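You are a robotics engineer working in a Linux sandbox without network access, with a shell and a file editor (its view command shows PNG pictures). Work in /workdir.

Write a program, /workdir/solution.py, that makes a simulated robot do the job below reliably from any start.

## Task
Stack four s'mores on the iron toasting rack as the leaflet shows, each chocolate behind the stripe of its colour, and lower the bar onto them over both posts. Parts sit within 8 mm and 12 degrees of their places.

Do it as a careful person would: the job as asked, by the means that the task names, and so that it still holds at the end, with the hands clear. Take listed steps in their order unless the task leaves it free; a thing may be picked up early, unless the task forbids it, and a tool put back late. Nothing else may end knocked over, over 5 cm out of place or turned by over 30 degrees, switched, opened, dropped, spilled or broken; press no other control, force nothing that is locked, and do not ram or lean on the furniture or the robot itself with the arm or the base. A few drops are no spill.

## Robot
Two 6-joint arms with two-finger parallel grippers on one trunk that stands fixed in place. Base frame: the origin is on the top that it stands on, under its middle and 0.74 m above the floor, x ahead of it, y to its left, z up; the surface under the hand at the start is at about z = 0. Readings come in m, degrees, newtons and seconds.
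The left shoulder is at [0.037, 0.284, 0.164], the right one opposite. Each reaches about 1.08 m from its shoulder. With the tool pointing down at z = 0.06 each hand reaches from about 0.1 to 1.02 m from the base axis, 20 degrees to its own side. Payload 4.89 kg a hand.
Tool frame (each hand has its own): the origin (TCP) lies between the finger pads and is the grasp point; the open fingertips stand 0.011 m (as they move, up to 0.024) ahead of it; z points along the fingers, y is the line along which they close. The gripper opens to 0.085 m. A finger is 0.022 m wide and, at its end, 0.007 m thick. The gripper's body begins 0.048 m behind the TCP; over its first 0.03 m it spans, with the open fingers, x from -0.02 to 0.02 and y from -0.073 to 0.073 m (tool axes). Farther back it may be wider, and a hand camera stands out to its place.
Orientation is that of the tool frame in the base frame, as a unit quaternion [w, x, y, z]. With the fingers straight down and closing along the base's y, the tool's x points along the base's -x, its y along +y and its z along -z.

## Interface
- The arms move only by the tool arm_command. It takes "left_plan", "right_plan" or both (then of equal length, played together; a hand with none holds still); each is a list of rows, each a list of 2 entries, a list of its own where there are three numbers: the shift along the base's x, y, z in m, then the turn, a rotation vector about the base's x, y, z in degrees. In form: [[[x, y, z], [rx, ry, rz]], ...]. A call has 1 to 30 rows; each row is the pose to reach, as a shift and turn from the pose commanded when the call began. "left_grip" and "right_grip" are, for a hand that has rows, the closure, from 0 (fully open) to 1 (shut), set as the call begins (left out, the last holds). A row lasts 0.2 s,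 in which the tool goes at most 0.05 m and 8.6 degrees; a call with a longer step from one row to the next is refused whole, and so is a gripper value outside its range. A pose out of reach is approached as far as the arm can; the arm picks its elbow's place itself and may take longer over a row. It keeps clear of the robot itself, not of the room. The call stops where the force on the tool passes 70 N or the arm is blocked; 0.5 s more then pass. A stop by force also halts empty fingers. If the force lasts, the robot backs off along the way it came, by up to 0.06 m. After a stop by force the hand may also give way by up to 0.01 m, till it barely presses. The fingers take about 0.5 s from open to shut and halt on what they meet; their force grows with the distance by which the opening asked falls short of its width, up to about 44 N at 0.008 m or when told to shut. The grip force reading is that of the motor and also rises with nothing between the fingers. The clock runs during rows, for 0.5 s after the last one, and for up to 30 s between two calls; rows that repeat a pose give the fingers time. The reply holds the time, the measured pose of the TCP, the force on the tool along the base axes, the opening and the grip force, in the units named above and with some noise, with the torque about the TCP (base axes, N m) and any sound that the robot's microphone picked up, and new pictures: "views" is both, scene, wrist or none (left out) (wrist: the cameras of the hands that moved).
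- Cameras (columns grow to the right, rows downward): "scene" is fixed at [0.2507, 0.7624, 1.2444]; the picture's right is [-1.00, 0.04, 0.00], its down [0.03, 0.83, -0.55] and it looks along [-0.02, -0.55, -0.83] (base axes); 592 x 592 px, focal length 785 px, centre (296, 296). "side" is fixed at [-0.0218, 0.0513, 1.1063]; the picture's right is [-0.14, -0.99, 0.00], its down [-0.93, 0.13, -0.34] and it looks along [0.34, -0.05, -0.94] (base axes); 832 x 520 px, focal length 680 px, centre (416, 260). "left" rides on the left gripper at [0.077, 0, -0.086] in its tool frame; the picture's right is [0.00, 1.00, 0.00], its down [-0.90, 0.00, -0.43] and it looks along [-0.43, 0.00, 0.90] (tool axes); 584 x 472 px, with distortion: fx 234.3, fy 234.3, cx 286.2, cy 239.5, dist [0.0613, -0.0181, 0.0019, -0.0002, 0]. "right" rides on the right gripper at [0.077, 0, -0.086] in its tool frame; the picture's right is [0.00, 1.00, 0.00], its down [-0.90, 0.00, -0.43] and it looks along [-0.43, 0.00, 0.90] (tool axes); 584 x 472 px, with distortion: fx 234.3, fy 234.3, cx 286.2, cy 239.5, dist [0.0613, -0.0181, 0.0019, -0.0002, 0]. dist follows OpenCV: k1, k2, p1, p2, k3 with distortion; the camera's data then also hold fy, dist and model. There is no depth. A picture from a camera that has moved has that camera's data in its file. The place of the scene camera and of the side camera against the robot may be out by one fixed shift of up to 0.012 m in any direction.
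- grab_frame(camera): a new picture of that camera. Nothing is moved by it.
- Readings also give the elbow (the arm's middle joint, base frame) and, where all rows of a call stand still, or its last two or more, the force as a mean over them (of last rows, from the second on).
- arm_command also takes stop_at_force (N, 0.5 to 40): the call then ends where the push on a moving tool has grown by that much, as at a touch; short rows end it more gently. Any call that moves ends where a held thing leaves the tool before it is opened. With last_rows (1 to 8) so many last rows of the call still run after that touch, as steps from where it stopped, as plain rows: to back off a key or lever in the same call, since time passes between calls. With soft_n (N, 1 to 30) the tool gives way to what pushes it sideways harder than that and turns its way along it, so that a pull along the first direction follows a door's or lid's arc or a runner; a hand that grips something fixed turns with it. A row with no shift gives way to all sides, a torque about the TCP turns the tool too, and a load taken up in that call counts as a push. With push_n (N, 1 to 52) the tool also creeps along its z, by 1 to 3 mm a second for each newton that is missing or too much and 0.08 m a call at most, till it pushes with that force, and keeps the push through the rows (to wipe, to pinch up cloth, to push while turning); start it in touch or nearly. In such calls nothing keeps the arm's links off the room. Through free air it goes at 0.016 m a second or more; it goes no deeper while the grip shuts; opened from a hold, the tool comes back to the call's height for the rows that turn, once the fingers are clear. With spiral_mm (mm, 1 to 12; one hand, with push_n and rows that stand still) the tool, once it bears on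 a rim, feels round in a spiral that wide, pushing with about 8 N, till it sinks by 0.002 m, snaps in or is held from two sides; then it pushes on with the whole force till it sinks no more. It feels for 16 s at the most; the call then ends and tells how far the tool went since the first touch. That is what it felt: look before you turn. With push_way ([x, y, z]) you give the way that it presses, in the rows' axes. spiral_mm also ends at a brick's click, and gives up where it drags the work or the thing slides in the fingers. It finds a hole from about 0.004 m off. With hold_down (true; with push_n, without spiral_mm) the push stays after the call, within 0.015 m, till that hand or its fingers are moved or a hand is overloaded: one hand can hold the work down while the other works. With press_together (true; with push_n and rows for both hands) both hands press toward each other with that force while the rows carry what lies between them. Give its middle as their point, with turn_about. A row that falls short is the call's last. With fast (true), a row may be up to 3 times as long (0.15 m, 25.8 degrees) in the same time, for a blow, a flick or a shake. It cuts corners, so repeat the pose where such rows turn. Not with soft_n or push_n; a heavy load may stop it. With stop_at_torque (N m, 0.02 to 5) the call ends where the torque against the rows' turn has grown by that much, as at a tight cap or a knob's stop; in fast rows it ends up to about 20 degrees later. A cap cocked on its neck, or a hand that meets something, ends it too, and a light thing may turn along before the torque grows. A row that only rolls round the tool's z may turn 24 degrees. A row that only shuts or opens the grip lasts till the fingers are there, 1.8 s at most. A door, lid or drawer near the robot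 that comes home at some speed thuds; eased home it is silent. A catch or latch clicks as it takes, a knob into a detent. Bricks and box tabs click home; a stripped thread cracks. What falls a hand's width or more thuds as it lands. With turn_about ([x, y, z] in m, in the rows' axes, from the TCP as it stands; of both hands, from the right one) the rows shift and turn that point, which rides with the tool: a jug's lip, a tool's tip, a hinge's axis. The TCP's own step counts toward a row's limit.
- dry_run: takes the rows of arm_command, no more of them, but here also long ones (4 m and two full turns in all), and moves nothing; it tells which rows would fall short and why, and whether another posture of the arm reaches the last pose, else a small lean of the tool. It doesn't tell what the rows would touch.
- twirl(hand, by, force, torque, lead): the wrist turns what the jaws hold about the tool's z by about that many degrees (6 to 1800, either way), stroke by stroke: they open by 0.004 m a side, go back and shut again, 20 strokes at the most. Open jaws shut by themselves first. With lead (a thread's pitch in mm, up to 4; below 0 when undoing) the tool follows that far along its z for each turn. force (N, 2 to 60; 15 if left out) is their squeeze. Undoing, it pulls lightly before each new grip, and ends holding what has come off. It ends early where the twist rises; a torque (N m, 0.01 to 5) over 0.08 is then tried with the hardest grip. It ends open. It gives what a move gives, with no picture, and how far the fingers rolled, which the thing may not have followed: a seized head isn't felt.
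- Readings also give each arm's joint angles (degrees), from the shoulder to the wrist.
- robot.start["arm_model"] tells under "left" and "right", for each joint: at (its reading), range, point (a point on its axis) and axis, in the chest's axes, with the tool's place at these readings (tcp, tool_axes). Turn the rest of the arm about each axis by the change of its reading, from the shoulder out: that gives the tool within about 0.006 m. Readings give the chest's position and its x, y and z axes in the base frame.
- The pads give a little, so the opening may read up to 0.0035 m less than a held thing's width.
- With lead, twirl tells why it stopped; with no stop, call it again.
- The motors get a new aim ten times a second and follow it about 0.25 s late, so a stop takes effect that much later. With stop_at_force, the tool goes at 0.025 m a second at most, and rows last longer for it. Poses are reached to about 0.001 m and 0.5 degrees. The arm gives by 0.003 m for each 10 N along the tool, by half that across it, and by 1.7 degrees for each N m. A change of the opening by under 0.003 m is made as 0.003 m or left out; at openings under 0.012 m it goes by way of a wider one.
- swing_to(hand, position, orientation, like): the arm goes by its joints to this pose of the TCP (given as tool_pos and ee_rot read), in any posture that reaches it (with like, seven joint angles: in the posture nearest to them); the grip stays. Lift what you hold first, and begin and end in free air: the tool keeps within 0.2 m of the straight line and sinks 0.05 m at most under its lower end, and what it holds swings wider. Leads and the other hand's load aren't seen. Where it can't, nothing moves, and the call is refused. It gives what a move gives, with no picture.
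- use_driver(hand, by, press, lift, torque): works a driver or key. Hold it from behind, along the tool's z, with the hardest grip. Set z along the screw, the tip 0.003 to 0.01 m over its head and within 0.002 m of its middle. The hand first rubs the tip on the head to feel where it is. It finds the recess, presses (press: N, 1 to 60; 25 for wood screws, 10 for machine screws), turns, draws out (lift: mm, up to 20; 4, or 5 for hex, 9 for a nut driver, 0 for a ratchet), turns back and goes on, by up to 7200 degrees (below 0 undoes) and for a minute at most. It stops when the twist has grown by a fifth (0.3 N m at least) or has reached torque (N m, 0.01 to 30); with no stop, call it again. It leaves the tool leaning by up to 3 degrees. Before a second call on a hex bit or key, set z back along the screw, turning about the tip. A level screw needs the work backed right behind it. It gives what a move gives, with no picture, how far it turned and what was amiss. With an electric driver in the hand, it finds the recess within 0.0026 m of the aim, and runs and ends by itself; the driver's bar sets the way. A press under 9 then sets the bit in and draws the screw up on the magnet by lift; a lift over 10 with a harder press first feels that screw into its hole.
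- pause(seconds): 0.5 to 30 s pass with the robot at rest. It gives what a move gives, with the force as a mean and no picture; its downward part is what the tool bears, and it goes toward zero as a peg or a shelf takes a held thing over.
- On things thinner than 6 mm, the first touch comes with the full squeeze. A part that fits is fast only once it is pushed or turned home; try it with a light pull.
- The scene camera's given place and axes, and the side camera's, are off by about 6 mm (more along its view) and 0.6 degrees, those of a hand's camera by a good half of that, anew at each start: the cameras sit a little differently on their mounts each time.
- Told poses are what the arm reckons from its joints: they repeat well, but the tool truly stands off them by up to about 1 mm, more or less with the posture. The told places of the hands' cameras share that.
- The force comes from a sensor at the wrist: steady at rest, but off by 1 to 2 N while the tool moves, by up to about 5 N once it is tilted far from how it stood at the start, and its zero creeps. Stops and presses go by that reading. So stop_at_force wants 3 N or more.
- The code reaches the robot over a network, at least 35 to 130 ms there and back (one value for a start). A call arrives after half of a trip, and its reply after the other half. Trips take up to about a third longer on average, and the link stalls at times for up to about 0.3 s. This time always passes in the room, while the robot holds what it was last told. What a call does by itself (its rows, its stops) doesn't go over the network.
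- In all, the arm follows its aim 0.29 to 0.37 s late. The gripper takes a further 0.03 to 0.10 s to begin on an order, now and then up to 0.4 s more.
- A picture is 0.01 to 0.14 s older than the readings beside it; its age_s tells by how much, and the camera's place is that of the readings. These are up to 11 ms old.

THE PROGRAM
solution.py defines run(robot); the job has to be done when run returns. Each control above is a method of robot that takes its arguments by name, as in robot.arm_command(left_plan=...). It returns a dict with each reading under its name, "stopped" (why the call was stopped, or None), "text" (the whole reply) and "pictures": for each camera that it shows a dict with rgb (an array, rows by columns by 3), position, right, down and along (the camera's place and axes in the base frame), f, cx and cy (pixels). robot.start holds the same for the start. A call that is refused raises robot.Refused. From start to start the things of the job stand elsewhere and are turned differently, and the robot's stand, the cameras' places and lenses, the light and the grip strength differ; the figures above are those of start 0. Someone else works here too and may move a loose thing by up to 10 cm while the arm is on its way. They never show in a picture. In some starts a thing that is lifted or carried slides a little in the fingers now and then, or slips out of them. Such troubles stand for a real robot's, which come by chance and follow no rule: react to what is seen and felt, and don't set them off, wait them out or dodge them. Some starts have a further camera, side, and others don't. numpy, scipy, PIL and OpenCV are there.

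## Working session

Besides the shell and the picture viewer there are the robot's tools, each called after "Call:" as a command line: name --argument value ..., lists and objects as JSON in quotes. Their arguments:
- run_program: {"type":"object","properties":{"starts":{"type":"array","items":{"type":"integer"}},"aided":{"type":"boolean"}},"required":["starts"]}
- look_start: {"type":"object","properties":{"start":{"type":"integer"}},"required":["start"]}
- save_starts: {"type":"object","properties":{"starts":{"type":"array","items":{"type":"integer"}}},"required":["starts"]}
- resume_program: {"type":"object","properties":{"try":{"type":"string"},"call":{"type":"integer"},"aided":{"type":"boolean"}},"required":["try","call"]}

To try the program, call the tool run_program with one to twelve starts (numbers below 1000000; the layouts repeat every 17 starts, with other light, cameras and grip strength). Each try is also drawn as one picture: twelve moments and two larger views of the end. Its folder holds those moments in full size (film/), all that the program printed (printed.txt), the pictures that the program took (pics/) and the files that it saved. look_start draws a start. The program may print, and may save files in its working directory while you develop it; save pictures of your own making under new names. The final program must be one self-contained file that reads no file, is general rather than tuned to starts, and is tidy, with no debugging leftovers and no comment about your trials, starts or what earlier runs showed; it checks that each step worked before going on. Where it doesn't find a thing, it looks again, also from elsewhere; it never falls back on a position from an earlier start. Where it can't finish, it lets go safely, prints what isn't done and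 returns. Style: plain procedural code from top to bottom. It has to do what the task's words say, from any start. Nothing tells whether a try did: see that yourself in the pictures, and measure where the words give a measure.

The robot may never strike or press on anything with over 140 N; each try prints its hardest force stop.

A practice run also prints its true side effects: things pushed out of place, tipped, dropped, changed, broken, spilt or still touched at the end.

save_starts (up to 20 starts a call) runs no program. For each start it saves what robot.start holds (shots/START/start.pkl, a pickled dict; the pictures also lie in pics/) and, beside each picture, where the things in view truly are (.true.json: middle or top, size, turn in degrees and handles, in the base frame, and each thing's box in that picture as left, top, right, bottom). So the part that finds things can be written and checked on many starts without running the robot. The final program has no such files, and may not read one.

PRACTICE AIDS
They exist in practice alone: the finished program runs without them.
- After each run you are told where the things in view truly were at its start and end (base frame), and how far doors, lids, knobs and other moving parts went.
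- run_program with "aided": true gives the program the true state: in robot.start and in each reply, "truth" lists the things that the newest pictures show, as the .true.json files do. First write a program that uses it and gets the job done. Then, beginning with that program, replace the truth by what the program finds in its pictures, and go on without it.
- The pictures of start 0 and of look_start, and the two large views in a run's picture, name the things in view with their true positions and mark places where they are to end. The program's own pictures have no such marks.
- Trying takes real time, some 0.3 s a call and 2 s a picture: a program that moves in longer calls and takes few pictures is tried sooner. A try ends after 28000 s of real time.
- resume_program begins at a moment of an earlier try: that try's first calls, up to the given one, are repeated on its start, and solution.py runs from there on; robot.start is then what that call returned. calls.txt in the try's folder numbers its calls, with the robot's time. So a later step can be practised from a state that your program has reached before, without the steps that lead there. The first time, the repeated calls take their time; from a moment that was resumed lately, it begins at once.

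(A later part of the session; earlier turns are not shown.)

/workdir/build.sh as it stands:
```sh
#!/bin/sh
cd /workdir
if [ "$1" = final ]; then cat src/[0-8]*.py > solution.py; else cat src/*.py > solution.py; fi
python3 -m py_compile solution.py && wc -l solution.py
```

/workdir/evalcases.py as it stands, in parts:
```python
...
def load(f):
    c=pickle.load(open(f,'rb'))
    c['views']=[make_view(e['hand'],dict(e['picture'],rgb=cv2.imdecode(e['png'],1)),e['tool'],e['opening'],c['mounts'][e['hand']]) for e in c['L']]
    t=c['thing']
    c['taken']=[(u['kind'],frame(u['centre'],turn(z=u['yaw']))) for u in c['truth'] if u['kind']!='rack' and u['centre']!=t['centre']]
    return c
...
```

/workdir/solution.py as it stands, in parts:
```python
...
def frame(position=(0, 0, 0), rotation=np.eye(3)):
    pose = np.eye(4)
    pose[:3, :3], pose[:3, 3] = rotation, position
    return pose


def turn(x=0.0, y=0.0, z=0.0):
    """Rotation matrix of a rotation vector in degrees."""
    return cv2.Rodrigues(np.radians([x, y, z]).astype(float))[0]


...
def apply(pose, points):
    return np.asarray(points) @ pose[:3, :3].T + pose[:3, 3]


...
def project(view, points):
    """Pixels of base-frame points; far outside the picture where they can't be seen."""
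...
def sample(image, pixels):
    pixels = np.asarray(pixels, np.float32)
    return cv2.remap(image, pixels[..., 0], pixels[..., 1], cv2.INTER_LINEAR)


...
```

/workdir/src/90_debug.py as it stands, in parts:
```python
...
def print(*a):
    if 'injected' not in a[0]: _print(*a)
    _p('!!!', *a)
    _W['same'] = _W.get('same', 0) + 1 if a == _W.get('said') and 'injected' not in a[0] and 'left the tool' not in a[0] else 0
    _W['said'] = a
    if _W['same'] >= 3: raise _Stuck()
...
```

```bash
cd /workdir && cat > /tmp/a.py <<'E'
import re,ast
def rename(file,func,old,new):
    p='/workdir/src/'+file; s=open(p).read(); L=s.split('\n')
    f=[n for n in ast.parse(s).body if isinstance(n,ast.FunctionDef) and n.name==func][0]
    names={x.id for x in ast.walk(f) if isinstance(x,ast.Name)}|{x.arg for x in ast.walk(f) if isinstance(x,ast.arg)}
    assert new not in names,(func,new)
    spots=[(x.lineno,x.col_offset) for x in ast.walk(f) if (isinstance(x,ast.Name) and x.id==old) or (isinstance(x,ast.arg) and x.arg==old)]
    for ln,c in sorted(spots,reverse=True):
        l=L[ln-1]; assert l[c:c+len(old)]==old; L[ln-1]=l[:c]+new+l[c+len(old):]
    open(p,'w').write('\n'.join(L))
rename('10_core.py','outline','run','arc')
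rename('20_search.py','best_places','apart','radius')
rename('20_search.py','round_score','sweep','smear')
rename('20_search.py','level_guesses','lift','above')
rename('20_search.py','guesses_near','lift','above')
rename('20_search.py','work_out','lift','above')
rename('40_survey.py','leads','lift','above')
rename('40_survey.py','find_bar','lift','above')
rename('60_bar.py','plan_bar','rise','higher')
E
python3 - < /tmp/a.py; grep -n "lift=\|apart=" src/*.py; ./build.sh final; diff -r src src_bak7; awk 'length>120' solution.py
```

```text
1782 solution.py
diff -r src/10_core.py src_bak7/10_core.py
129,133c129,133
<     arc = np.concatenate([[0], np.cumsum(np.linalg.norm(body[ahead] - body[corners], axis=1))])
<     count = max(8, int(arc[-1] / spacing))
<     along = (np.arange(count) + 0.5) * arc[-1] / count
<     side = np.minimum(np.searchsorted(arc, along, "right") - 1, len(corners) - 1)
<     share = ((along - arc[side]) / (arc[side + 1] - arc[side] + 1e-9))[:, None]
---
>     run = np.concatenate([[0], np.cumsum(np.linalg.norm(body[ahead] - body[corners], axis=1))])
>     count = max(8, int(run[-1] / spacing))
>     along = (np.arange(count) + 0.5) * run[-1] / count
>     side = np.minimum(np.searchsorted(run, along, "right") - 1, len(corners) - 1)
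>     share = ((along - run[side]) / (run[side + 1] - run[side] + 1e-9))[:, None]
diff -r src/20_search.py src_bak7/20_search.py
46c46
< def best_places(score, grid, radius, least, count):
---
> def best_places(score, grid, apart, least, count):
48c48
<     size = 2 * round(radius / (grid[1, 0, 0] - grid[0, 0, 0])) + 1
---
>     size = 2 * round(apart / (grid[1, 0, 0] - grid[0, 0, 0])) + 1
84,85c84,85
<         smear = np.clip(4 * (slant @ normal), -1, 1)[..., None] * slant
<         found = sample(field, (cells + (0.016 * normal + 0.012 * smear) / step)[..., ::-1])
---
>         sweep = np.clip(4 * (slant @ normal), -1, 1)[..., None] * slant
>         found = sample(field, (cells + (0.016 * normal + 0.012 * sweep) / step)[..., ::-1])
138c138
< def level_guesses(views, kind, above=0.0, known=()):
---
> def level_guesses(views, kind, lift=0.0, known=()):
140c140
<     planes = [frame((*view["pose"][:2, 3], SEARCH[kind][1] + above)) for view in views]
---
>     planes = [frame((*view["pose"][:2, 3], SEARCH[kind][1] + lift)) for view in views]
148,149c148,149
<     planes = [frame(place, turn(*axis)) @ frame((0, 0, above))
<               for tilt, count in tilts for axis in disc((0, 0, 0), tilt, count) for above in (-0.012, 0, 0.012)]
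---
>     planes = [frame(place, turn(*axis)) @ frame((0, 0, lift))
>               for tilt, count in tilts for axis in disc((0, 0, 0), tilt, count) for lift in (-0.012, 0, 0.012)]
287c287
<     on_ray = [shifted(guess, ray * above) for above in np.arange(-0.015, 0.025, 0.0075)]
---
>     on_ray = [shifted(guess, ray * lift) for lift in np.arange(-0.015, 0.025, 0.0075)]
diff -r src/40_survey.py src_bak7/40_survey.py
123,124c123,124
<     for above in (0, -0.015, 0.025):
<         level = level_guesses(views, kind, above, known)
---
>     for lift in (0, -0.015, 0.025):
>         level = level_guesses(views, kind, lift, known)
186c186
<     for above in (0, 0.012, 0.03, STACK_TOP):
---
>     for lift in (0, 0.012, 0.03, STACK_TOP):
188c188
<             guessed += level_guesses(views, "bar", above)
---
>             guessed += level_guesses(views, "bar", lift)
diff -r src/60_bar.py src_bak7/60_bar.py
34,35c34,35
<         for hand, lean, higher in product(SIDE, LEANS[:5], (0, 0.008)):
<             grip = raised(hold("bar", lean), higher)
---
>         for hand, lean, rise in product(SIDE, LEANS[:5], (0, 0.008)):
>             grip = raised(hold("bar", lean), rise)
37c37
<             cost += 400 * higher + abs(heel) / 3 + 10 * (start[:3, 0] @ end[:3, 0] < 0)
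---
>             cost += 400 * rise + abs(heel) / 3 + 10 * (start[:3, 0] @ end[:3, 0] < 0)
```

Call:
run_program --starts '[185,186,187,188,189,190,191,192,193,194,195,196]'

```text
start 185: the program ran to its end; ended at 789 s after 352 calls; force stops 0; side effects: none; picture: runs/046_start185/film.png
truly, at the start (base frame, m): iron toasting rack middle [0.221, -0.007, 0.038], turned -99.0 degrees; graham cracker middle [0.345, 0.279, 0.018], turned -95.0 degrees; graham cracker middle [0.332, 0.366, 0.018], turned -87.0 degrees; graham cracker middle [0.257, 0.275, 0.018], turned -82.0 degrees; graham cracker middle [0.247, 0.358, 0.018], turned -94.0 degrees; graham cracker middle [0.34, -0.273, 0.018], turned -89.0 degrees; graham cracker middle [0.341, -0.359, 0.018], turned -89.0 degrees; graham cracker middle [0.247, -0.282, 0.018], turned -86.0 degrees; graham cracker middle [0.251, -0.362, 0.018], turned -90.0 degrees; milk chocolate square middle [0.435, 0.12, 0.019], turned -90.0 degrees; white chocolate square middle [0.437, 0.271, 0.019], turned -95.0 degrees; milk chocolate square middle [0.435, 0.193, 0.019], turned -90.0 degrees; white chocolate square middle [0.433, 0.331, 0.019], turned -86.0 degrees; marshmallow middle [0.46, -0.021, 0.015], turned -20.0 degrees; marshmallow middle [0.512, -0.286, 0.015], turned 91.0 degrees; marshmallow middle [0.205, -0.473, 0.015], turned -43.0 degrees
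truly, at the end (base frame, m): iron toasting rack middle [0.221, -0.007, 0.038], turned -99.0 degrees; graham cracker middle [0.22, -0.046, 0.009], turned -99.0 degrees; graham cracker middle [0.207, -0.126, 0.009], turned 171.0 degrees; graham cracker middle [0.207, -0.126, 0.052], turned -9.0 degrees; graham cracker middle [0.245, 0.111, 0.052], turned 171.0 degrees; graham cracker middle [0.245, 0.111, 0.009], turned -9.0 degrees; graham cracker middle [0.232, 0.032, 0.009], turned 81.0 degrees; graham cracker middle [0.219, -0.047, 0.052], turned -9.0 degrees; graham cracker middle [0.233, 0.032, 0.052], turned -9.0 degrees; milk chocolate square middle [0.245, 0.112, 0.016], turned -9.0 degrees; white chocolate square middle [0.233, 0.032, 0.016], turned -99.0 degrees; milk chocolate square middle [0.22, -0.046, 0.016], turned -10.0 degrees; white chocolate square middle [0.207, -0.126, 0.016], turned 171.0 degrees; marshmallow middle [0.207, -0.125, 0.034], turned -113.0 degrees; marshmallow middle [0.219, -0.046, 0.034], turned 165.0 degrees; marshmallow middle [0.232, 0.033, 0.034], turned 58.0 degrees
The four s'mores are stacked and the bar is on them.

start 186: the program ran to its end; ended at 1205 s after 511 calls; force stops 0; side effects: none; picture: runs/046_start186/film.png
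truly, at the start (base frame, m): iron toasting rack middle [0.277, -0.016, 0.038], turned -88.0 degrees; graham cracker middle [0.344, 0.262, 0.018], turned -93.0 degrees; graham cracker middle [0.336, 0.365, 0.018], turned -87.0 degrees; graham cracker middle [0.262, 0.266, 0.018], turned -86.0 degrees; graham cracker middle [0.252, 0.345, 0.018], turned -86.0 degrees; graham cracker middle [0.341, -0.271, 0.018], turned -92.0 degrees; graham cracker middle [0.341, -0.356, 0.018], turned -83.0 degrees; graham cracker middle [0.255, -0.277, 0.018], turned -87.0 degrees; graham cracker middle [0.252, -0.363, 0.018], turned -87.0 degrees; milk chocolate square middle [0.435, 0.12, 0.019], turned -90.0 degrees; white chocolate square middle [0.436, 0.253, 0.019], turned -84.0 degrees; milk chocolate square middle [0.435, 0.193, 0.019], turned -90.0 degrees; white chocolate square middle [0.435, 0.34, 0.019], turned -90.0 degrees; marshmallow middle [0.128, -0.071, 0.015], turned -124.0 degrees; marshmallow middle [0.43, -0.029, 0.015], turned 33.0 degrees; marshmallow middle [0.527, -0.05, 0.015], turned -118.0 degrees
truly, at the end (base frame, m): iron toasting rack middle [0.277, -0.016, 0.038], turned -88.0 degrees; graham cracker middle [0.28, 0.024, 0.009], turned 92.0 degrees; graham cracker middle [0.283, -0.055, 0.009], turned 92.0 degrees; graham cracker middle [0.281, 0.024, 0.052], turned -179.0 degrees; graham cracker middle [0.282, -0.056, 0.052], turned -178.0 degrees; graham cracker middle [0.278, 0.104, 0.009], turned 2.0 degrees; graham cracker middle [0.285, -0.136, 0.009], turned -179.0 degrees; graham cracker middle [0.285, -0.136, 0.052], turned -88.0 degrees; graham cracker middle [0.278, 0.104, 0.052], turned -178.0 degrees; milk chocolate square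 middle [0.282, -0.056, 0.016], turned -179.0 degrees; white chocolate square middle [0.286, -0.137, 0.016], turned -179.0 degrees; milk chocolate square middle [0.277, 0.104, 0.016], turned 91.0 degrees; white chocolate square middle [0.281, 0.024, 0.016], turned -178.0 degrees; marshmallow middle [0.285, -0.137, 0.034], turned -33.0 degrees; marshmallow middle [0.283, -0.056, 0.034], turned -60.0 degrees; marshmallow middle [0.278, 0.104, 0.034], turned 154.0 degrees
Looking again, as the arm was stopped in row 15 (right hand): the held thing left the tool; the commanded pose is now the measured one.
Looking again, as the cracker met something above its place.
Looking again, as the arm was stopped in row 17 (left hand): the held thing left the tool; the commanded pose is now the measured one.
The four s'mores are stacked and the bar is on them.

start 187: the program ran to its end; ended at 802 s after 356 calls; force stops 0; side effects: none; picture: runs/046_start187/film.png
truly, at the start (base frame, m): iron toasting rack middle [0.254, -0.007, 0.038], turned -90.0 degrees; graham cracker middle [0.341, 0.271, 0.018], turned -92.0 degrees; graham cracker middle [0.338, 0.362, 0.018], turned -94.0 degrees; graham cracker middle [0.26, 0.283, 0.018], turned -88.0 degrees; graham cracker middle [0.261, 0.372, 0.018], turned -94.0 degrees; graham cracker middle [0.34, -0.267, 0.018], turned -84.0 degrees; graham cracker middle [0.337, -0.372, 0.018], turned -88.0 degrees; graham cracker middle [0.253, -0.28, 0.018], turned -93.0 degrees; graham cracker middle [0.255, -0.362, 0.018], turned -88.0 degrees; milk chocolate square middle [0.435, 0.12, 0.019], turned -90.0 degrees; white chocolate square middle [0.432, 0.28, 0.019], turned -89.0 degrees; milk chocolate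 square middle [0.435, 0.193, 0.019], turned -90.0 degrees; white chocolate square middle [0.433, 0.336, 0.019], turned -87.0 degrees; marshmallow middle [0.158, -0.08, 0.015], turned 146.0 degrees; marshmallow middle [0.438, -0.06, 0.015], turned -95.0 degrees; marshmallow middle [0.53, -0.433, 0.015], turned 53.0 degrees
truly, at the end (base frame, m): iron toasting rack middle [0.254, -0.007, 0.038], turned -90.0 degrees; graham cracker middle [0.259, 0.032, 0.009], turned 0.0 degrees; graham cracker middle [0.259, -0.127, 0.009], turned 90.0 degrees; graham cracker middle [0.259, -0.048, 0.052], turned 180.0 degrees; graham cracker middle [0.258, 0.112, 0.052], turned -180.0 degrees; graham cracker middle [0.259, 0.112, 0.009], turned 0.0 degrees; graham cracker middle [0.259, -0.047, 0.009], turned -91.0 degrees; graham cracker middle [0.258, -0.127, 0.052], turned 180.0 degrees; graham cracker middle [0.259, 0.032, 0.052], turned -180.0 degrees; milk chocolate square middle [0.26, -0.047, 0.016], turned -180.0 degrees; white chocolate square middle [0.26, 0.033, 0.016], turned -90.0 degrees; milk chocolate square middle [0.26, 0.11, 0.016], turned -1.0 degrees; white chocolate square middle [0.259, -0.127, 0.016], turned -180.0 degrees; marshmallow middle [0.259, -0.048, 0.034], turned 47.0 degrees; marshmallow middle [0.258, 0.113, 0.034], turned -6.0 degrees; marshmallow middle [0.259, 0.033, 0.034], turned 137.0 degrees
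The four s'mores are stacked and the bar is on them.

start 188: the program ran to its end; ended at 880 s after 410 calls; force stops 0; side effects: none; picture: runs/046_start188/film.png
truly, at the start (base frame, m): iron toasting rack middle [0.229, -0.002, 0.038], turned -103.0 degrees; graham cracker middle [0.341, 0.273, 0.018], turned -99.0 degrees; graham cracker middle [0.341, 0.359, 0.018], turned -89.0 degrees; graham cracker middle [0.248, 0.282, 0.018], turned -93.0 degrees; graham cracker middle [0.261, 0.37, 0.018], turned -89.0 degrees; graham cracker middle [0.341, -0.271, 0.018], turned -92.0 degrees; graham cracker middle [0.348, -0.35, 0.018], turned -88.0 degrees; graham cracker middle [0.253, -0.271, 0.018], turned -88.0 degrees; graham cracker middle [0.271, -0.366, 0.018], turned -96.0 degrees; milk chocolate square middle [0.435, 0.12, 0.019], turned -90.0 degrees; white chocolate square middle [0.435, 0.267, 0.019], turned -90.0 degrees; milk chocolate square middle [0.437, 0.201, 0.019], turned -86.0 degrees; white chocolate square middle [0.436, 0.329, 0.019], turned -87.0 degrees; marshmallow middle [0.451, 0.042, 0.015], turned -178.0 degrees; marshmallow middle [0.441, -0.471, 0.015], turned -35.0 degrees; marshmallow middle [0.457, -0.046, 0.015], turned -160.0 degrees
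truly, at the end (base frame, m): iron toasting rack middle [0.229, -0.002, 0.038], turned -103.0 degrees; graham cracker middle [0.224, -0.042, 0.009], turned -103.0 degrees; graham cracker middle [0.206, -0.12, 0.009], turned -14.0 degrees; graham cracker middle [0.224, -0.042, 0.052], turned 167.0 degrees; graham cracker middle [0.261, 0.114, 0.052], turned 166.0 degrees; graham cracker middle [0.262, 0.113, 0.009], turned -14.0 degrees; graham cracker middle [0.243, 0.036, 0.009], turned -13.0 degrees; graham cracker middle [0.243, 0.036, 0.052], turned -13.0 degrees; graham cracker middle [0.205, -0.119, 0.052], turned -13.0 degrees; milk chocolate square middle [0.262, 0.114, 0.016], turned -14.0 degrees; white chocolate square middle [0.243, 0.036, 0.016], turned -13.0 degrees; milk chocolate square middle [0.225, -0.042, 0.016], turned -13.0 degrees; white chocolate square middle [0.207, -0.119, 0.016], turned -13.0 degrees; marshmallow middle [0.243, 0.036, 0.034], turned -105.0 degrees; marshmallow middle [0.206, -0.12, 0.034], turned 36.0 degrees; marshmallow middle [0.262, 0.113, 0.034], turned -92.0 degrees
Looking again, as the marshmallow is not where it was.
The four s'mores are stacked and the bar is on them.

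start 189: the program ran to its end; ended at 1577 s after 640 calls; force stops 0; side effects: none; picture: runs/046_start189/film.png
truly, at the start (base frame, m): iron toasting rack middle [0.27, 0.1, 0.038], turned -90.0 degrees; graham cracker middle [0.347, 0.363, 0.018], turned -94.0 degrees; graham cracker middle [0.339, 0.461, 0.018], turned -104.0 degrees; graham cracker middle [0.252, 0.371, 0.018], turned -106.0 degrees; graham cracker middle [0.257, 0.449, 0.018], turned -91.0 degrees; graham cracker middle [0.334, -0.166, 0.018], turned -94.0 degrees; graham cracker middle [0.342, -0.263, 0.018], turned -97.0 degrees; graham cracker middle [0.246, -0.167, 0.018], turned -87.0 degrees; graham cracker middle [0.253, -0.259, 0.018], turned -91.0 degrees; milk chocolate square middle [0.434, 0.236, 0.019], turned -87.0 degrees; white chocolate square middle [0.433, 0.352, 0.019], turned -94.0 degrees; milk chocolate square middle [0.435, 0.294, 0.019], turned -90.0 degrees; white chocolate square middle [0.436, 0.412, 0.019], turned -91.0 degrees; marshmallow middle [0.476, -0.002, 0.019], turned 17.0 degrees; marshmallow middle [0.149, -0.064, 0.015], turned 167.0 degrees; marshmallow middle [0.068, -0.205, 0.015], turned -129.0 degrees
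truly, at the end (base frame, m): iron toasting rack middle [0.27, 0.1, 0.038], turned -90.0 degrees; graham cracker middle [0.276, 0.219, 0.009], turned -89.0 degrees; graham cracker middle [0.275, 0.22, 0.052], turned -90.0 degrees; graham cracker middle [0.275, -0.022, 0.052], turned 180.0 degrees; graham cracker middle [0.275, 0.14, 0.052], turned 180.0 degrees; graham cracker middle [0.275, 0.14, 0.009], turned -90.0 degrees; graham cracker middle [0.275, 0.061, 0.009], turned -90.0 degrees; graham cracker middle [0.275, -0.021, 0.009], turned -180.0 degrees; graham cracker middle [0.275, 0.06, 0.052], turned -180.0 degrees; milk chocolate square middle [0.275, 0.22, 0.016], turned 1.0 degrees; white chocolate square middle [0.276, -0.02, 0.016], turned 180.0 degrees; milk chocolate square middle [0.276, 0.06, 0.016], turned 92.0 degrees; white chocolate square middle [0.276, 0.14, 0.016], turned 90.0 degrees; marshmallow middle [0.275, 0.219, 0.034], turned 103.0 degrees; marshmallow middle [0.276, 0.138, 0.034], turned 14.0 degrees; marshmallow middle [0.275, 0.06, 0.034], turned 149.0 degrees
Looking again, as the arm was stopped in row 5 (left hand): the held thing left the tool; the commanded pose is now the measured one.
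Looking again, as the marshmallow is not where it was.
Looking again, as the arm was stopped in row 6 (right hand): the held thing left the tool; the commanded pose is now the measured one.
Looking again, as the arm was stopped in row 28 (right hand): the held thing left the tool; the commanded pose is now the measured one.
Looking again, as the arm was stopped in row 25 (left hand): the held thing left the tool; the commanded pose is now the measured one.
The four s'mores are stacked and the bar is on them.

start 190: the program ran to its end; ended at 808 s after 347 calls; force stops 0; side effects: none; picture: runs/046_start190/film.png
truly, at the start (base frame, m): iron toasting rack middle [0.283, -0.019, 0.038], turned -90.0 degrees; graham cracker middle [0.346, 0.284, 0.018], turned -96.0 degrees; graham cracker middle [0.348, 0.36, 0.018], turned -90.0 degrees; graham cracker middle [0.25, 0.267, 0.018], turned -93.0 degrees; graham cracker middle [0.262, 0.364, 0.018], turned -94.0 degrees; graham cracker middle [0.341, -0.271, 0.018], turned -92.0 degrees; graham cracker middle [0.339, -0.361, 0.018], turned -85.0 degrees; graham cracker middle [0.259, -0.263, 0.018], turned -95.0 degrees; graham cracker middle [0.247, -0.349, 0.018], turned -90.0 degrees; milk chocolate square middle [0.435, 0.12, 0.019], turned -90.0 degrees; white chocolate square middle [0.435, 0.28, 0.019], turned -95.0 degrees; milk chocolate square middle [0.436, 0.201, 0.019], turned -94.0 degrees; white chocolate square middle [0.435, 0.34, 0.019], turned -90.0 degrees; marshmallow middle [0.43, 0.025, 0.015], turned 9.0 degrees; marshmallow middle [0.158, -0.23, 0.015], turned 74.0 degrees; marshmallow middle [0.477, -0.15, 0.019], turned -174.0 degrees
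truly, at the end (base frame, m): iron toasting rack middle [0.283, -0.019, 0.038], turned -90.0 degrees; graham cracker middle [0.288, 0.022, 0.009], turned 90.0 degrees; graham cracker middle [0.288, -0.058, 0.009], turned -180.0 degrees; graham cracker middle [0.289, 0.101, 0.052], turned 180.0 degrees; graham cracker middle [0.288, -0.059, 0.052], turned 180.0 degrees; graham cracker middle [0.288, 0.102, 0.009], turned 0.0 degrees; graham cracker middle [0.289, -0.139, 0.009], turned -90.0 degrees; graham cracker middle [0.289, -0.139, 0.052], turned -90.0 degrees; graham cracker middle [0.289, 0.02, 0.052], turned 180.0 degrees; milk chocolate square middle [0.289, 0.101, 0.016], turned 0.0 degrees; white chocolate square middle [0.29, -0.139, 0.016], turned 90.0 degrees; milk chocolate square middle [0.288, -0.058, 0.016], turned 91.0 degrees; white chocolate square middle [0.289, 0.022, 0.016], turned 90.0 degrees; marshmallow middle [0.289, 0.021, 0.034], turned -78.0 degrees; marshmallow middle [0.289, 0.102, 0.034], turned 108.0 degrees; marshmallow middle [0.289, -0.137, 0.034], turned -83.0 degrees
The four s'mores are stacked and the bar is on them.

start 191: the program ran to its end; ended at 792 s after 345 calls; force stops 0; side effects: none; picture: runs/046_start191/film.png
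truly, at the start (base frame, m): iron toasting rack middle [0.27, 0.1, 0.038], turned -90.0 degrees; graham cracker middle [0.338, 0.365, 0.018], turned -96.0 degrees; graham cracker middle [0.338, 0.446, 0.018], turned -91.0 degrees; graham cracker middle [0.262, 0.366, 0.018], turned -86.0 degrees; graham cracker middle [0.253, 0.459, 0.018], turned -91.0 degrees; graham cracker middle [0.343, -0.185, 0.018], turned -93.0 degrees; graham cracker middle [0.341, -0.262, 0.018], turned -95.0 degrees; graham cracker middle [0.258, -0.165, 0.018], turned -84.0 degrees; graham cracker middle [0.248, -0.258, 0.018], turned -98.0 degrees; milk chocolate square middle [0.435, 0.22, 0.019], turned -90.0 degrees; white chocolate square middle [0.435, 0.367, 0.019], turned -90.0 degrees; milk chocolate square middle [0.434, 0.298, 0.019], turned -85.0 degrees; white chocolate square middle [0.438, 0.432, 0.019], turned -91.0 degrees; marshmallow middle [0.427, 0.069, 0.015], turned 0.0 degrees; marshmallow middle [0.18, -0.033, 0.015], turned 34.0 degrees; marshmallow middle [0.479, 0.094, 0.015], turned -25.0 degrees
truly, at the end (base frame, m): iron toasting rack middle [0.27, 0.1, 0.038], turned -90.0 degrees; graham cracker middle [0.276, 0.22, 0.009], turned 0.0 degrees; graham cracker middle [0.276, 0.14, 0.052], turned 90.0 degrees; graham cracker middle [0.276, -0.021, 0.052], turned 180.0 degrees; graham cracker middle [0.275, 0.22, 0.052], turned -180.0 degrees; graham cracker middle [0.275, -0.02, 0.009], turned 89.0 degrees; graham cracker middle [0.275, 0.14, 0.009], turned -90.0 degrees; graham cracker middle [0.275, 0.06, 0.009], turned 0.0 degrees; graham cracker middle [0.275, 0.061, 0.052], turned 90.0 degrees; milk chocolate square middle [0.275, 0.06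, 0.016], turned 180.0 degrees; white chocolate square middle [0.276, -0.02, 0.016], turned -179.0 degrees; milk chocolate square middle [0.275, 0.22, 0.016], turned 0.0 degrees; white chocolate square middle [0.276, 0.14, 0.016], turned -180.0 degrees; marshmallow middle [0.275, 0.14, 0.034], turned -86.0 degrees; marshmallow middle [0.276, 0.221, 0.034], turned 83.0 degrees; marshmallow middle [0.274, 0.059, 0.034], turned -112.0 degrees
The four s'mores are stacked and the bar is on them.

start 192: the program ran to its end; ended at 834 s after 349 calls; force stops 0; side effects: none; picture: runs/046_start192/film.png
truly, at the start (base frame, m): iron toasting rack middle [0.167, 0.051, 0.038], turned -105.0 degrees; graham cracker middle [0.339, 0.331, 0.018], turned -92.0 degrees; graham cracker middle [0.342, 0.408, 0.018], turned -87.0 degrees; graham cracker middle [0.253, 0.321, 0.018], turned -88.0 degrees; graham cracker middle [0.251, 0.409, 0.018], turned -97.0 degrees; graham cracker middle [0.347, -0.232, 0.018], turned -95.0 degrees; graham cracker middle [0.341, -0.309, 0.018], turned -89.0 degrees; graham cracker middle [0.247, -0.227, 0.018], turned -83.0 degrees; graham cracker middle [0.246, -0.306, 0.018], turned -94.0 degrees; milk chocolate square middle [0.435, 0.171, 0.019], turned -90.0 degrees; white chocolate square middle [0.435, 0.317, 0.019], turned -90.0 degrees; milk chocolate square middle [0.435, 0.244, 0.019], turned -90.0 degrees; white chocolate square middle [0.435, 0.39, 0.019], turned -90.0 degrees; marshmallow middle [0.448, -0.219, 0.023], turned -20.0 degrees; marshmallow middle [0.497, -0.023, 0.015], turned 50.0 degrees; marshmallow middle [0.455, 0.063, 0.015], turned 36.0 degrees
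truly, at the end (base frame, m): iron toasting rack middle [0.167, 0.051, 0.038], turned -105.0 degrees; graham cracker middle [0.204, 0.165, 0.009], turned 74.0 degrees; graham cracker middle [0.14, -0.066, 0.009], turned 165.0 degrees; graham cracker middle [0.183, 0.088, 0.052], turned 164.0 degrees; graham cracker middle [0.204, 0.165, 0.052], turned 165.0 degrees; graham cracker middle [0.162, 0.011, 0.009], turned -106.0 degrees; graham cracker middle [0.183, 0.088, 0.009], turned -105.0 degrees; graham cracker middle [0.141, -0.066, 0.052], turned -15.0 degrees; graham cracker middle [0.162, 0.012, 0.052], turned -15.0 degrees; milk chocolate square middle [0.204, 0.166, 0.016], turned 165.0 degrees; white chocolate square middle [0.184, 0.088, 0.016], turned 165.0 degrees; milk chocolate square middle [0.162, 0.011, 0.016], turned 165.0 degrees; white chocolate square middle [0.141, -0.067, 0.016], turned -106.0 degrees; marshmallow middle [0.204, 0.166, 0.034], turned 46.0 degrees; marshmallow middle [0.183, 0.088, 0.034], turned 128.0 degrees; marshmallow middle [0.161, 0.012, 0.034], turned 112.0 degrees
The four s'mores are stacked and the bar is on them.

start 193: the program ran to its end; ended at 816 s after 351 calls; force stops 0; side effects: none; picture: runs/046_start193/film.png
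truly, at the start (base frame, m): iron toasting rack middle [0.266, 0.096, 0.038], turned -91.0 degrees; graham cracker middle [0.339, 0.362, 0.018], turned -87.0 degrees; graham cracker middle [0.347, 0.452, 0.018], turned -93.0 degrees; graham cracker middle [0.262, 0.364, 0.018], turned -80.0 degrees; graham cracker middle [0.255, 0.46, 0.018], turned -90.0 degrees; graham cracker middle [0.336, -0.162, 0.018], turned -84.0 degrees; graham cracker middle [0.334, -0.24, 0.018], turned -93.0 degrees; graham cracker middle [0.254, -0.173, 0.018], turned -86.0 degrees; graham cracker middle [0.255, -0.267, 0.018], turned -98.0 degrees; milk chocolate square middle [0.435, 0.22, 0.019], turned -90.0 degrees; white chocolate square middle [0.435, 0.367, 0.019], turned -90.0 degrees; milk chocolate square middle [0.435, 0.294, 0.019], turned -90.0 degrees; white chocolate square middle [0.435, 0.44, 0.019], turned -90.0 degrees; marshmallow middle [0.17, 0.054, 0.015], turned -43.0 degrees; marshmallow middle [0.426, 0.109, 0.015], turned -178.0 degrees; marshmallow middle [0.56, -0.164, 0.015], turned 5.0 degrees
truly, at the end (base frame, m): iron toasting rack middle [0.266, 0.096, 0.038], turned -91.0 degrees; graham cracker middle [0.272, 0.136, 0.052], turned 179.0 degrees; graham cracker middle [0.272, 0.217, 0.009], turned 90.0 degrees; graham cracker middle [0.269, -0.024, 0.052], turned 179.0 degrees; graham cracker middle [0.272, 0.216, 0.052], turned 179.0 degrees; graham cracker middle [0.27, 0.057, 0.009], turned -1.0 degrees; graham cracker middle [0.269, -0.023, 0.009], turned 179.0 degrees; graham cracker middle [0.271, 0.136, 0.009], turned -1.0 degrees; graham cracker middle [0.27, 0.057, 0.052], turned 179.0 degrees; milk chocolate square middle [0.274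, 0.216, 0.016], turned -1.0 degrees; white chocolate square middle [0.27, -0.023, 0.016], turned 180.0 degrees; milk chocolate square middle [0.271, 0.056, 0.016], turned 180.0 degrees; white chocolate square middle [0.272, 0.137, 0.016], turned 179.0 degrees; marshmallow middle [0.273, 0.215, 0.034], turned -11.0 degrees; marshmallow middle [0.27, 0.056, 0.034], turned 94.0 degrees; marshmallow middle [0.269, -0.024, 0.034], turned -95.0 degrees
The four s'mores are stacked and the bar is on them.

start 194: the program ran to its end; ended at 843 s after 380 calls; force stops 0; side effects: none; picture: runs/046_start194/film.png
truly, at the start (base frame, m): iron toasting rack middle [0.152, -0.021, 0.038], turned 78.0 degrees; graham cracker middle [0.344, 0.272, 0.018], turned -85.0 degrees; graham cracker middle [0.333, 0.359, 0.018], turned -87.0 degrees; graham cracker middle [0.249, 0.277, 0.018], turned -91.0 degrees; graham cracker middle [0.249, 0.352, 0.018], turned -94.0 degrees; graham cracker middle [0.338, -0.278, 0.018], turned -97.0 degrees; graham cracker middle [0.338, -0.369, 0.018], turned -97.0 degrees; graham cracker middle [0.248, -0.284, 0.018], turned -82.0 degrees; graham cracker middle [0.261, -0.372, 0.018], turned -88.0 degrees; milk chocolate square middle [0.434, 0.137, 0.019], turned -87.0 degrees; white chocolate square middle [0.435, 0.267, 0.019], turned -90.0 degrees; milk chocolate square middle [0.435, 0.193, 0.019], turned -90.0 degrees; white chocolate square middle [0.433, 0.332, 0.019], turned -89.0 degrees; marshmallow middle [0.494, -0.31, 0.016], turned 87.0 degrees; marshmallow middle [0.421, -0.009, 0.015], turned 14.0 degrees; marshmallow middle [0.479, -0.017, 0.015], turned 51.0 degrees
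truly, at the end (base frame, m): iron toasting rack middle [0.152, -0.021, 0.038], turned 78.0 degrees; graham cracker middle [0.124, -0.137, 0.009], turned -12.0 degrees; graham cracker middle [0.14, -0.058, 0.009], turned -102.0 degrees; graham cracker middle [0.171, 0.095, 0.052], turned -102.0 degrees; graham cracker middle [0.155, 0.019, 0.052], turned -12.0 degrees; graham cracker middle [0.156, 0.02, 0.009], turned -11.0 degrees; graham cracker middle [0.171, 0.097, 0.009], turned -12.0 degrees; graham cracker middle [0.123, -0.137, 0.052], turned -11.0 degrees; graham cracker middle [0.139, -0.059, 0.052], turned -102.0 degrees; milk chocolate square middle [0.155, 0.018, 0.016], turned -11.0 degrees; white chocolate square middle [0.171, 0.097, 0.016], turned -12.0 degrees; milk chocolate square middle [0.123, -0.136, 0.016], turned -101.0 degrees; white chocolate square middle [0.14, -0.059, 0.016], turned 79.0 degrees; marshmallow middle [0.154, 0.019, 0.034], turned -84.0 degrees; marshmallow middle [0.138, -0.059, 0.034], turned 124.0 degrees; marshmallow middle [0.17, 0.098, 0.034], turned 133.0 degrees
Looking again, as the arm was stopped in row 5 (right hand): the held thing left the tool; the commanded pose is now the measured one.
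The four s'mores are stacked and the bar is on them.

start 195: the program ran to its end; ended at 1249 s after 546 calls; force stops 0; side effects: none; picture: runs/046_start195/film.png
truly, at the start (base frame, m): iron toasting rack middle [0.274, -0.017, 0.038], turned -90.0 degrees; graham cracker middle [0.335, 0.285, 0.018], turned -89.0 degrees; graham cracker middle [0.336, 0.359, 0.018], turned -91.0 degrees; graham cracker middle [0.261, 0.258, 0.018], turned -87.0 degrees; graham cracker middle [0.248, 0.358, 0.018], turned -95.0 degrees; graham cracker middle [0.341, -0.271, 0.018], turned -92.0 degrees; graham cracker middle [0.337, -0.356, 0.018], turned -82.0 degrees; graham cracker middle [0.256, -0.263, 0.018], turned -97.0 degrees; graham cracker middle [0.253, -0.364, 0.018], turned -99.0 degrees; milk chocolate square middle [0.435, 0.12, 0.019], turned -90.0 degrees; white chocolate square middle [0.438, 0.259, 0.019], turned -94.0 degrees; milk chocolate square middle [0.437, 0.197, 0.019], turned -90.0 degrees; white chocolate square middle [0.435, 0.34, 0.019], turned -90.0 degrees; marshmallow middle [0.127, -0.133, 0.015], turned -29.0 degrees; marshmallow middle [0.45, -0.144, 0.023], turned 14.0 degrees; marshmallow middle [0.37, -0.454, 0.015], turned 86.0 degrees
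truly, at the end (base frame, m): iron toasting rack middle [0.274, -0.017, 0.038], turned -90.0 degrees; graham cracker middle [0.279, -0.137, 0.009], turned 180.0 degrees; graham cracker middle [0.279, -0.057, 0.009], turned 90.0 degrees; graham cracker middle [0.279, -0.057, 0.052], turned 180.0 degrees; graham cracker middle [0.28, 0.103, 0.052], turned -180.0 degrees; graham cracker middle [0.28, 0.103, 0.009], turned 0.0 degrees; graham cracker middle [0.279, 0.023, 0.009], turned -90.0 degrees; graham cracker middle [0.279, -0.137, 0.052], turned -89.0 degrees; graham cracker middle [0.28, 0.022, 0.052], turned 180.0 degrees; milk chocolate square middle [0.28, -0.057, 0.016], turned 179.0 degrees; white chocolate square middle [0.28, -0.137, 0.016], turned -180.0 degrees; milk chocolate square middle [0.281, 0.104, 0.016], turned -1.0 degrees; white chocolate square middle [0.28, 0.023, 0.016], turned -179.0 degrees; marshmallow middle [0.278, -0.137, 0.034], turned -32.0 degrees; marshmallow middle [0.278, 0.102, 0.034], turned -68.0 degrees; marshmallow middle [0.278, 0.021, 0.034], turned -11.0 degrees
Looking again, as the arm was stopped in row 19 (right hand): the held thing left the tool; the commanded pose is now the measured one.
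Looking again, as the arm was stopped in row 9 (left hand): the held thing left the tool; the commanded pose is now the measured one.
Looking again, as the fingers missed the marshmallow.
The four s'mores are stacked and the bar is on them.

start 196: the program ran to its end; ended at 840 s after 377 calls; force stops 0; side effects: none; picture: runs/046_start196/film.png
truly, at the start (base frame, m): iron toasting rack middle [0.251, 0.204, 0.038], turned -86.0 degrees; graham cracker middle [0.347, 0.464, 0.018], turned -91.0 degrees; graham cracker middle [0.335, 0.55, 0.018], turned -84.0 degrees; graham cracker middle [0.258, 0.471, 0.018], turned -79.0 degrees; graham cracker middle [0.251, 0.56, 0.018], turned -85.0 degrees; graham cracker middle [0.337, -0.06, 0.018], turned -84.0 degrees; graham cracker middle [0.334, -0.16, 0.018], turned -85.0 degrees; graham cracker middle [0.253, -0.071, 0.018], turned -88.0 degrees; graham cracker middle [0.248, -0.165, 0.018], turned -95.0 degrees; milk chocolate square middle [0.435, 0.321, 0.019], turned -90.0 degrees; white chocolate square middle [0.434, 0.478, 0.019], turned -90.0 degrees; milk chocolate square middle [0.434, 0.398, 0.019], turned -86.0 degrees; white chocolate square middle [0.433, 0.535, 0.019], turned -90.0 degrees; marshmallow middle [0.426, 0.199, 0.015], turned 13.0 degrees; marshmallow middle [0.353, -0.256, 0.015], turned -74.0 degrees; marshmallow middle [0.556, -0.164, 0.015], turned -90.0 degrees
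truly, at the end (base frame, m): iron toasting rack middle [0.251, 0.204, 0.038], turned -86.0 degrees; graham cracker middle [0.259, 0.164, 0.052], turned -86.0 degrees; graham cracker middle [0.265, 0.085, 0.052], turned 93.0 degrees; graham cracker middle [0.247, 0.325, 0.052], turned -176.0 degrees; graham cracker middle [0.253, 0.244, 0.052], turned 94.0 degrees; graham cracker middle [0.253, 0.244, 0.009], turned 5.0 degrees; graham cracker middle [0.265, 0.084, 0.009], turned -176.0 degrees; graham cracker middle [0.246, 0.324, 0.009], turned 4.0 degrees; graham cracker middle [0.259, 0.164, 0.009], turned -86.0 degrees; milk chocolate square middle [0.26, 0.165, 0.016], turned -175.0 degrees; white chocolate square middle [0.266, 0.084, 0.016], turned 94.0 degrees; milk chocolate square middle [0.248, 0.321, 0.016], turned -86.0 degrees; white chocolate square middle [0.254, 0.244, 0.016], turned 4.0 degrees; marshmallow middle [0.26, 0.165, 0.034], turned -67.0 degrees; marshmallow middle [0.253, 0.244, 0.034], turned -155.0 degrees; marshmallow middle [0.265, 0.084, 0.034], turned 177.0 degrees
The four s'mores are stacked and the bar is on them.
```

```bash
cd /workdir && cmp solution.py runs/046_start196/solution.py && echo same && ls runs/046_start186 runs/046_start186/film && cat > /tmp/a.py <<'E'
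import glob, cv2, numpy as np
ims=[]
for r in sorted(glob.glob('/workdir/runs/046_start*')):
    p=sorted(glob.glob(r+'/pics/*.png')+glob.glob(r+'/pics/*.jpg'))[-1]
    im=cv2.imread(p)[60:200,40:540].copy()
    cv2.putText(im,r[-3:],(2,14),0,0.5,(0,0,255),1)
    ims.append(cv2.resize(im,None,fx=1.5,fy=1.5))
rows=[np.hstack(ims[i:i+2]) for i in range(0,len(ims),2)]
cv2.imwrite('/workdir/v/a.png',np.vstack(rows))
E
python3 - < /tmp/a.py
```

```text
same
runs/046_start186:
calls.txt
film
film.png
pics
printed.txt
solution.py

runs/046_start186/film:
00_0s.png
01_44s.png
02_68s.png
03_140s.png
04_194s.png
05_283s.png
06_377s.png
07_534s.png
08_664s.png
09_909s.png
10_1069s.png
11_1205s.png
```

View /workdir/v/a.png

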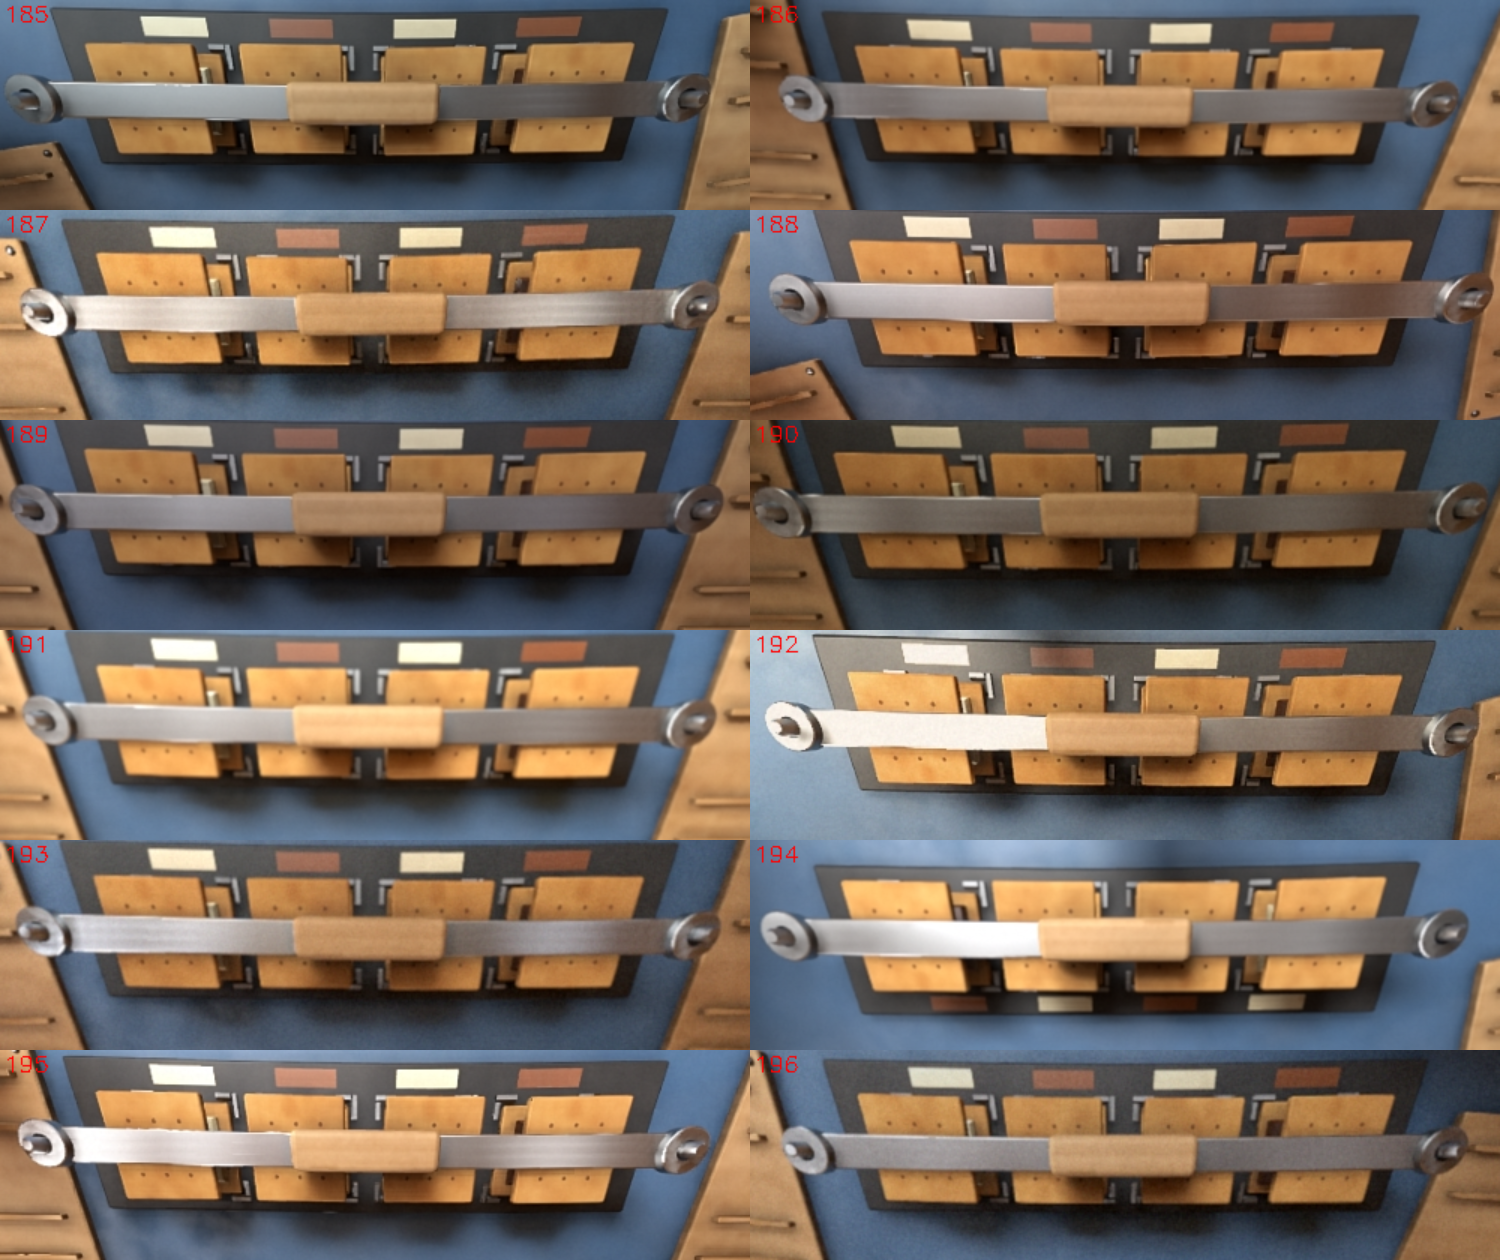

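View /workdir/runs/046_start189/film.png

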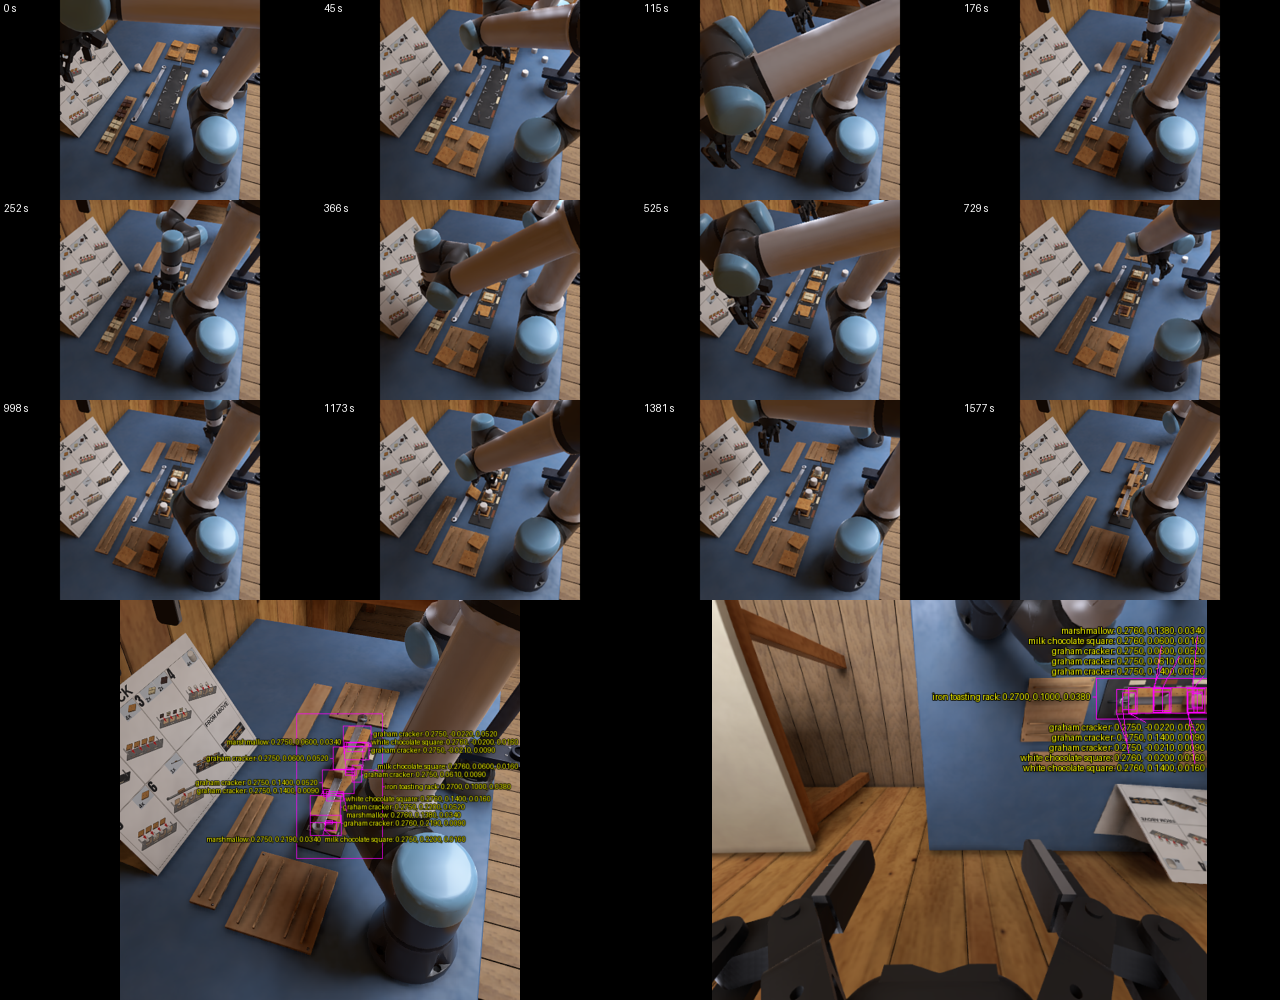

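```bash
cd /workdir && ls runs/046_start185/pics | head -6; ls runs/046_start185/pics | wc -l; f=$(ls runs/046_start185/pics/*.json | tail -1); cat $f | head -50; tail -25 runs/046_start185/calls.txt | cut -c1-160
```

```text
000_left.json
000_left.png
000_right.json
000_right.png
000_scene.json
000_scene.png
240
{"position": [0.225, -0.0078, 0.2853], "right": [0.1596, 0.9871, 0.0064], "down": [0.8921, -0.147, 0.4272], "along": [0.4227, -0.0624, -0.9041], "f": 234.3, "cx": 286.2, "cy": 239.5, "fy": 234.3, "dist": [0.0613, -0.0181, 0.0019, -0.0002, 0], "model": "radial", "age_s": 0.047}328 731.0 s arm_command
329 731.0 s grab_frame
330 731.1 s grab_frame
331 737.4 s arm_command
332 737.6 s dry_run
333 737.7 s dry_run
334 742.8 s arm_command
335 742.9 s grab_frame
336 745.9 s arm_command
337 746.0 s grab_frame
338 751.8 s arm_command
339 751.9 s grab_frame
340 757.7 s arm_command
341 757.8 s grab_frame
342 759.1 s arm_command
343 762.6 s arm_command
344 762.7 s grab_frame
345 765.7 s arm_command
346 768.6 s arm_command
347 770.7 s arm_command
348 772.0 s arm_command
349 773.9 s arm_command
350 779.5 s arm_command
351 779.6 s grab_frame
352 788.6 s arm_command
```

```bash
cd /workdir && cat > /tmp/a.py <<'E'
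import glob, json, cv2, numpy as np
import solution as S
R={185:(.221,-.007,-99),186:(.277,-.016,-88),187:(.254,-.007,-90),188:(.229,-.002,-103),189:(.27,.1,-90),190:(.283,-.019,-90),
   191:(.27,.1,-90),192:(.167,.051,-105),193:(.266,.096,-91),194:(.152,-.021,78),195:(.274,-.017,-90),196:(.251,.204,-86)}
ims=[]; k=2000
xs=np.arange(-.18,.18,1/k); ys=np.arange(.035,-.055,-1/k)
G=np.stack(np.meshgrid(xs,ys),-1)
for s,(x,y,a) in R.items():
    rack=S.frame((x,y,0),S.turn(z=a))@S.frame((0,0.005,0)); best=None
    for j in sorted(glob.glob(f'runs/046_start{s}/pics/*.json')):
        if not ('left' in j or 'right' in j): continue
        c=json.load(open(j))
        v={'pose':S.frame(c['position'],np.column_stack([c[q] for q in('right','down','along')])),'dist':c['dist'],'focal':np.array([c['f'],c['fy']]),'centre':np.array([c['cx'],c['cy']])}
        if c['position'][2]<0.25: continue
        px=S.project(v,S.apply(rack,[(b,0,.049) for b in S.BAYS]))
        if px.min()<30 or px[:,0].max()>550 or px[:,1].max()>330: continue
        im=cv2.imread(j[:-4]+'png'); col=np.array([im[int(q[1]),int(q[0])] for q in px],float)
        if (col.min(1)>110).all() and (col[:,0]/col[:,2]>0.72).all():
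            d=np.linalg.norm(np.array(c['position'][:2])-(x,y))
            if best is None or d<best[0]+0.01: best=(d,j,v,im)
    if best is None: print(s,'none'); ims.append(np.zeros((len(ys),len(xs),3),np.uint8)); continue
    _,j,v,im=best
    out=S.sample(im,S.project(v,S.apply(rack,np.dstack([G,np.full(G.shape[:2],.047)]))))
    for b in S.BAYS: cv2.circle(out,(int((b+.18)*k),int(.035*k)),int(.024*k),(0,255,0),1)
    cv2.putText(out,f'{s} {j.split("/")[-1]}',(2,14),0,0.5,(0,0,255),1); ims.append(out)
cv2.imwrite('v/a.png',np.vstack([np.hstack(ims[i:i+2]) for i in range(0,12,2)]))
E
python3 - < /tmp/a.py
```

```text
(no output)
```

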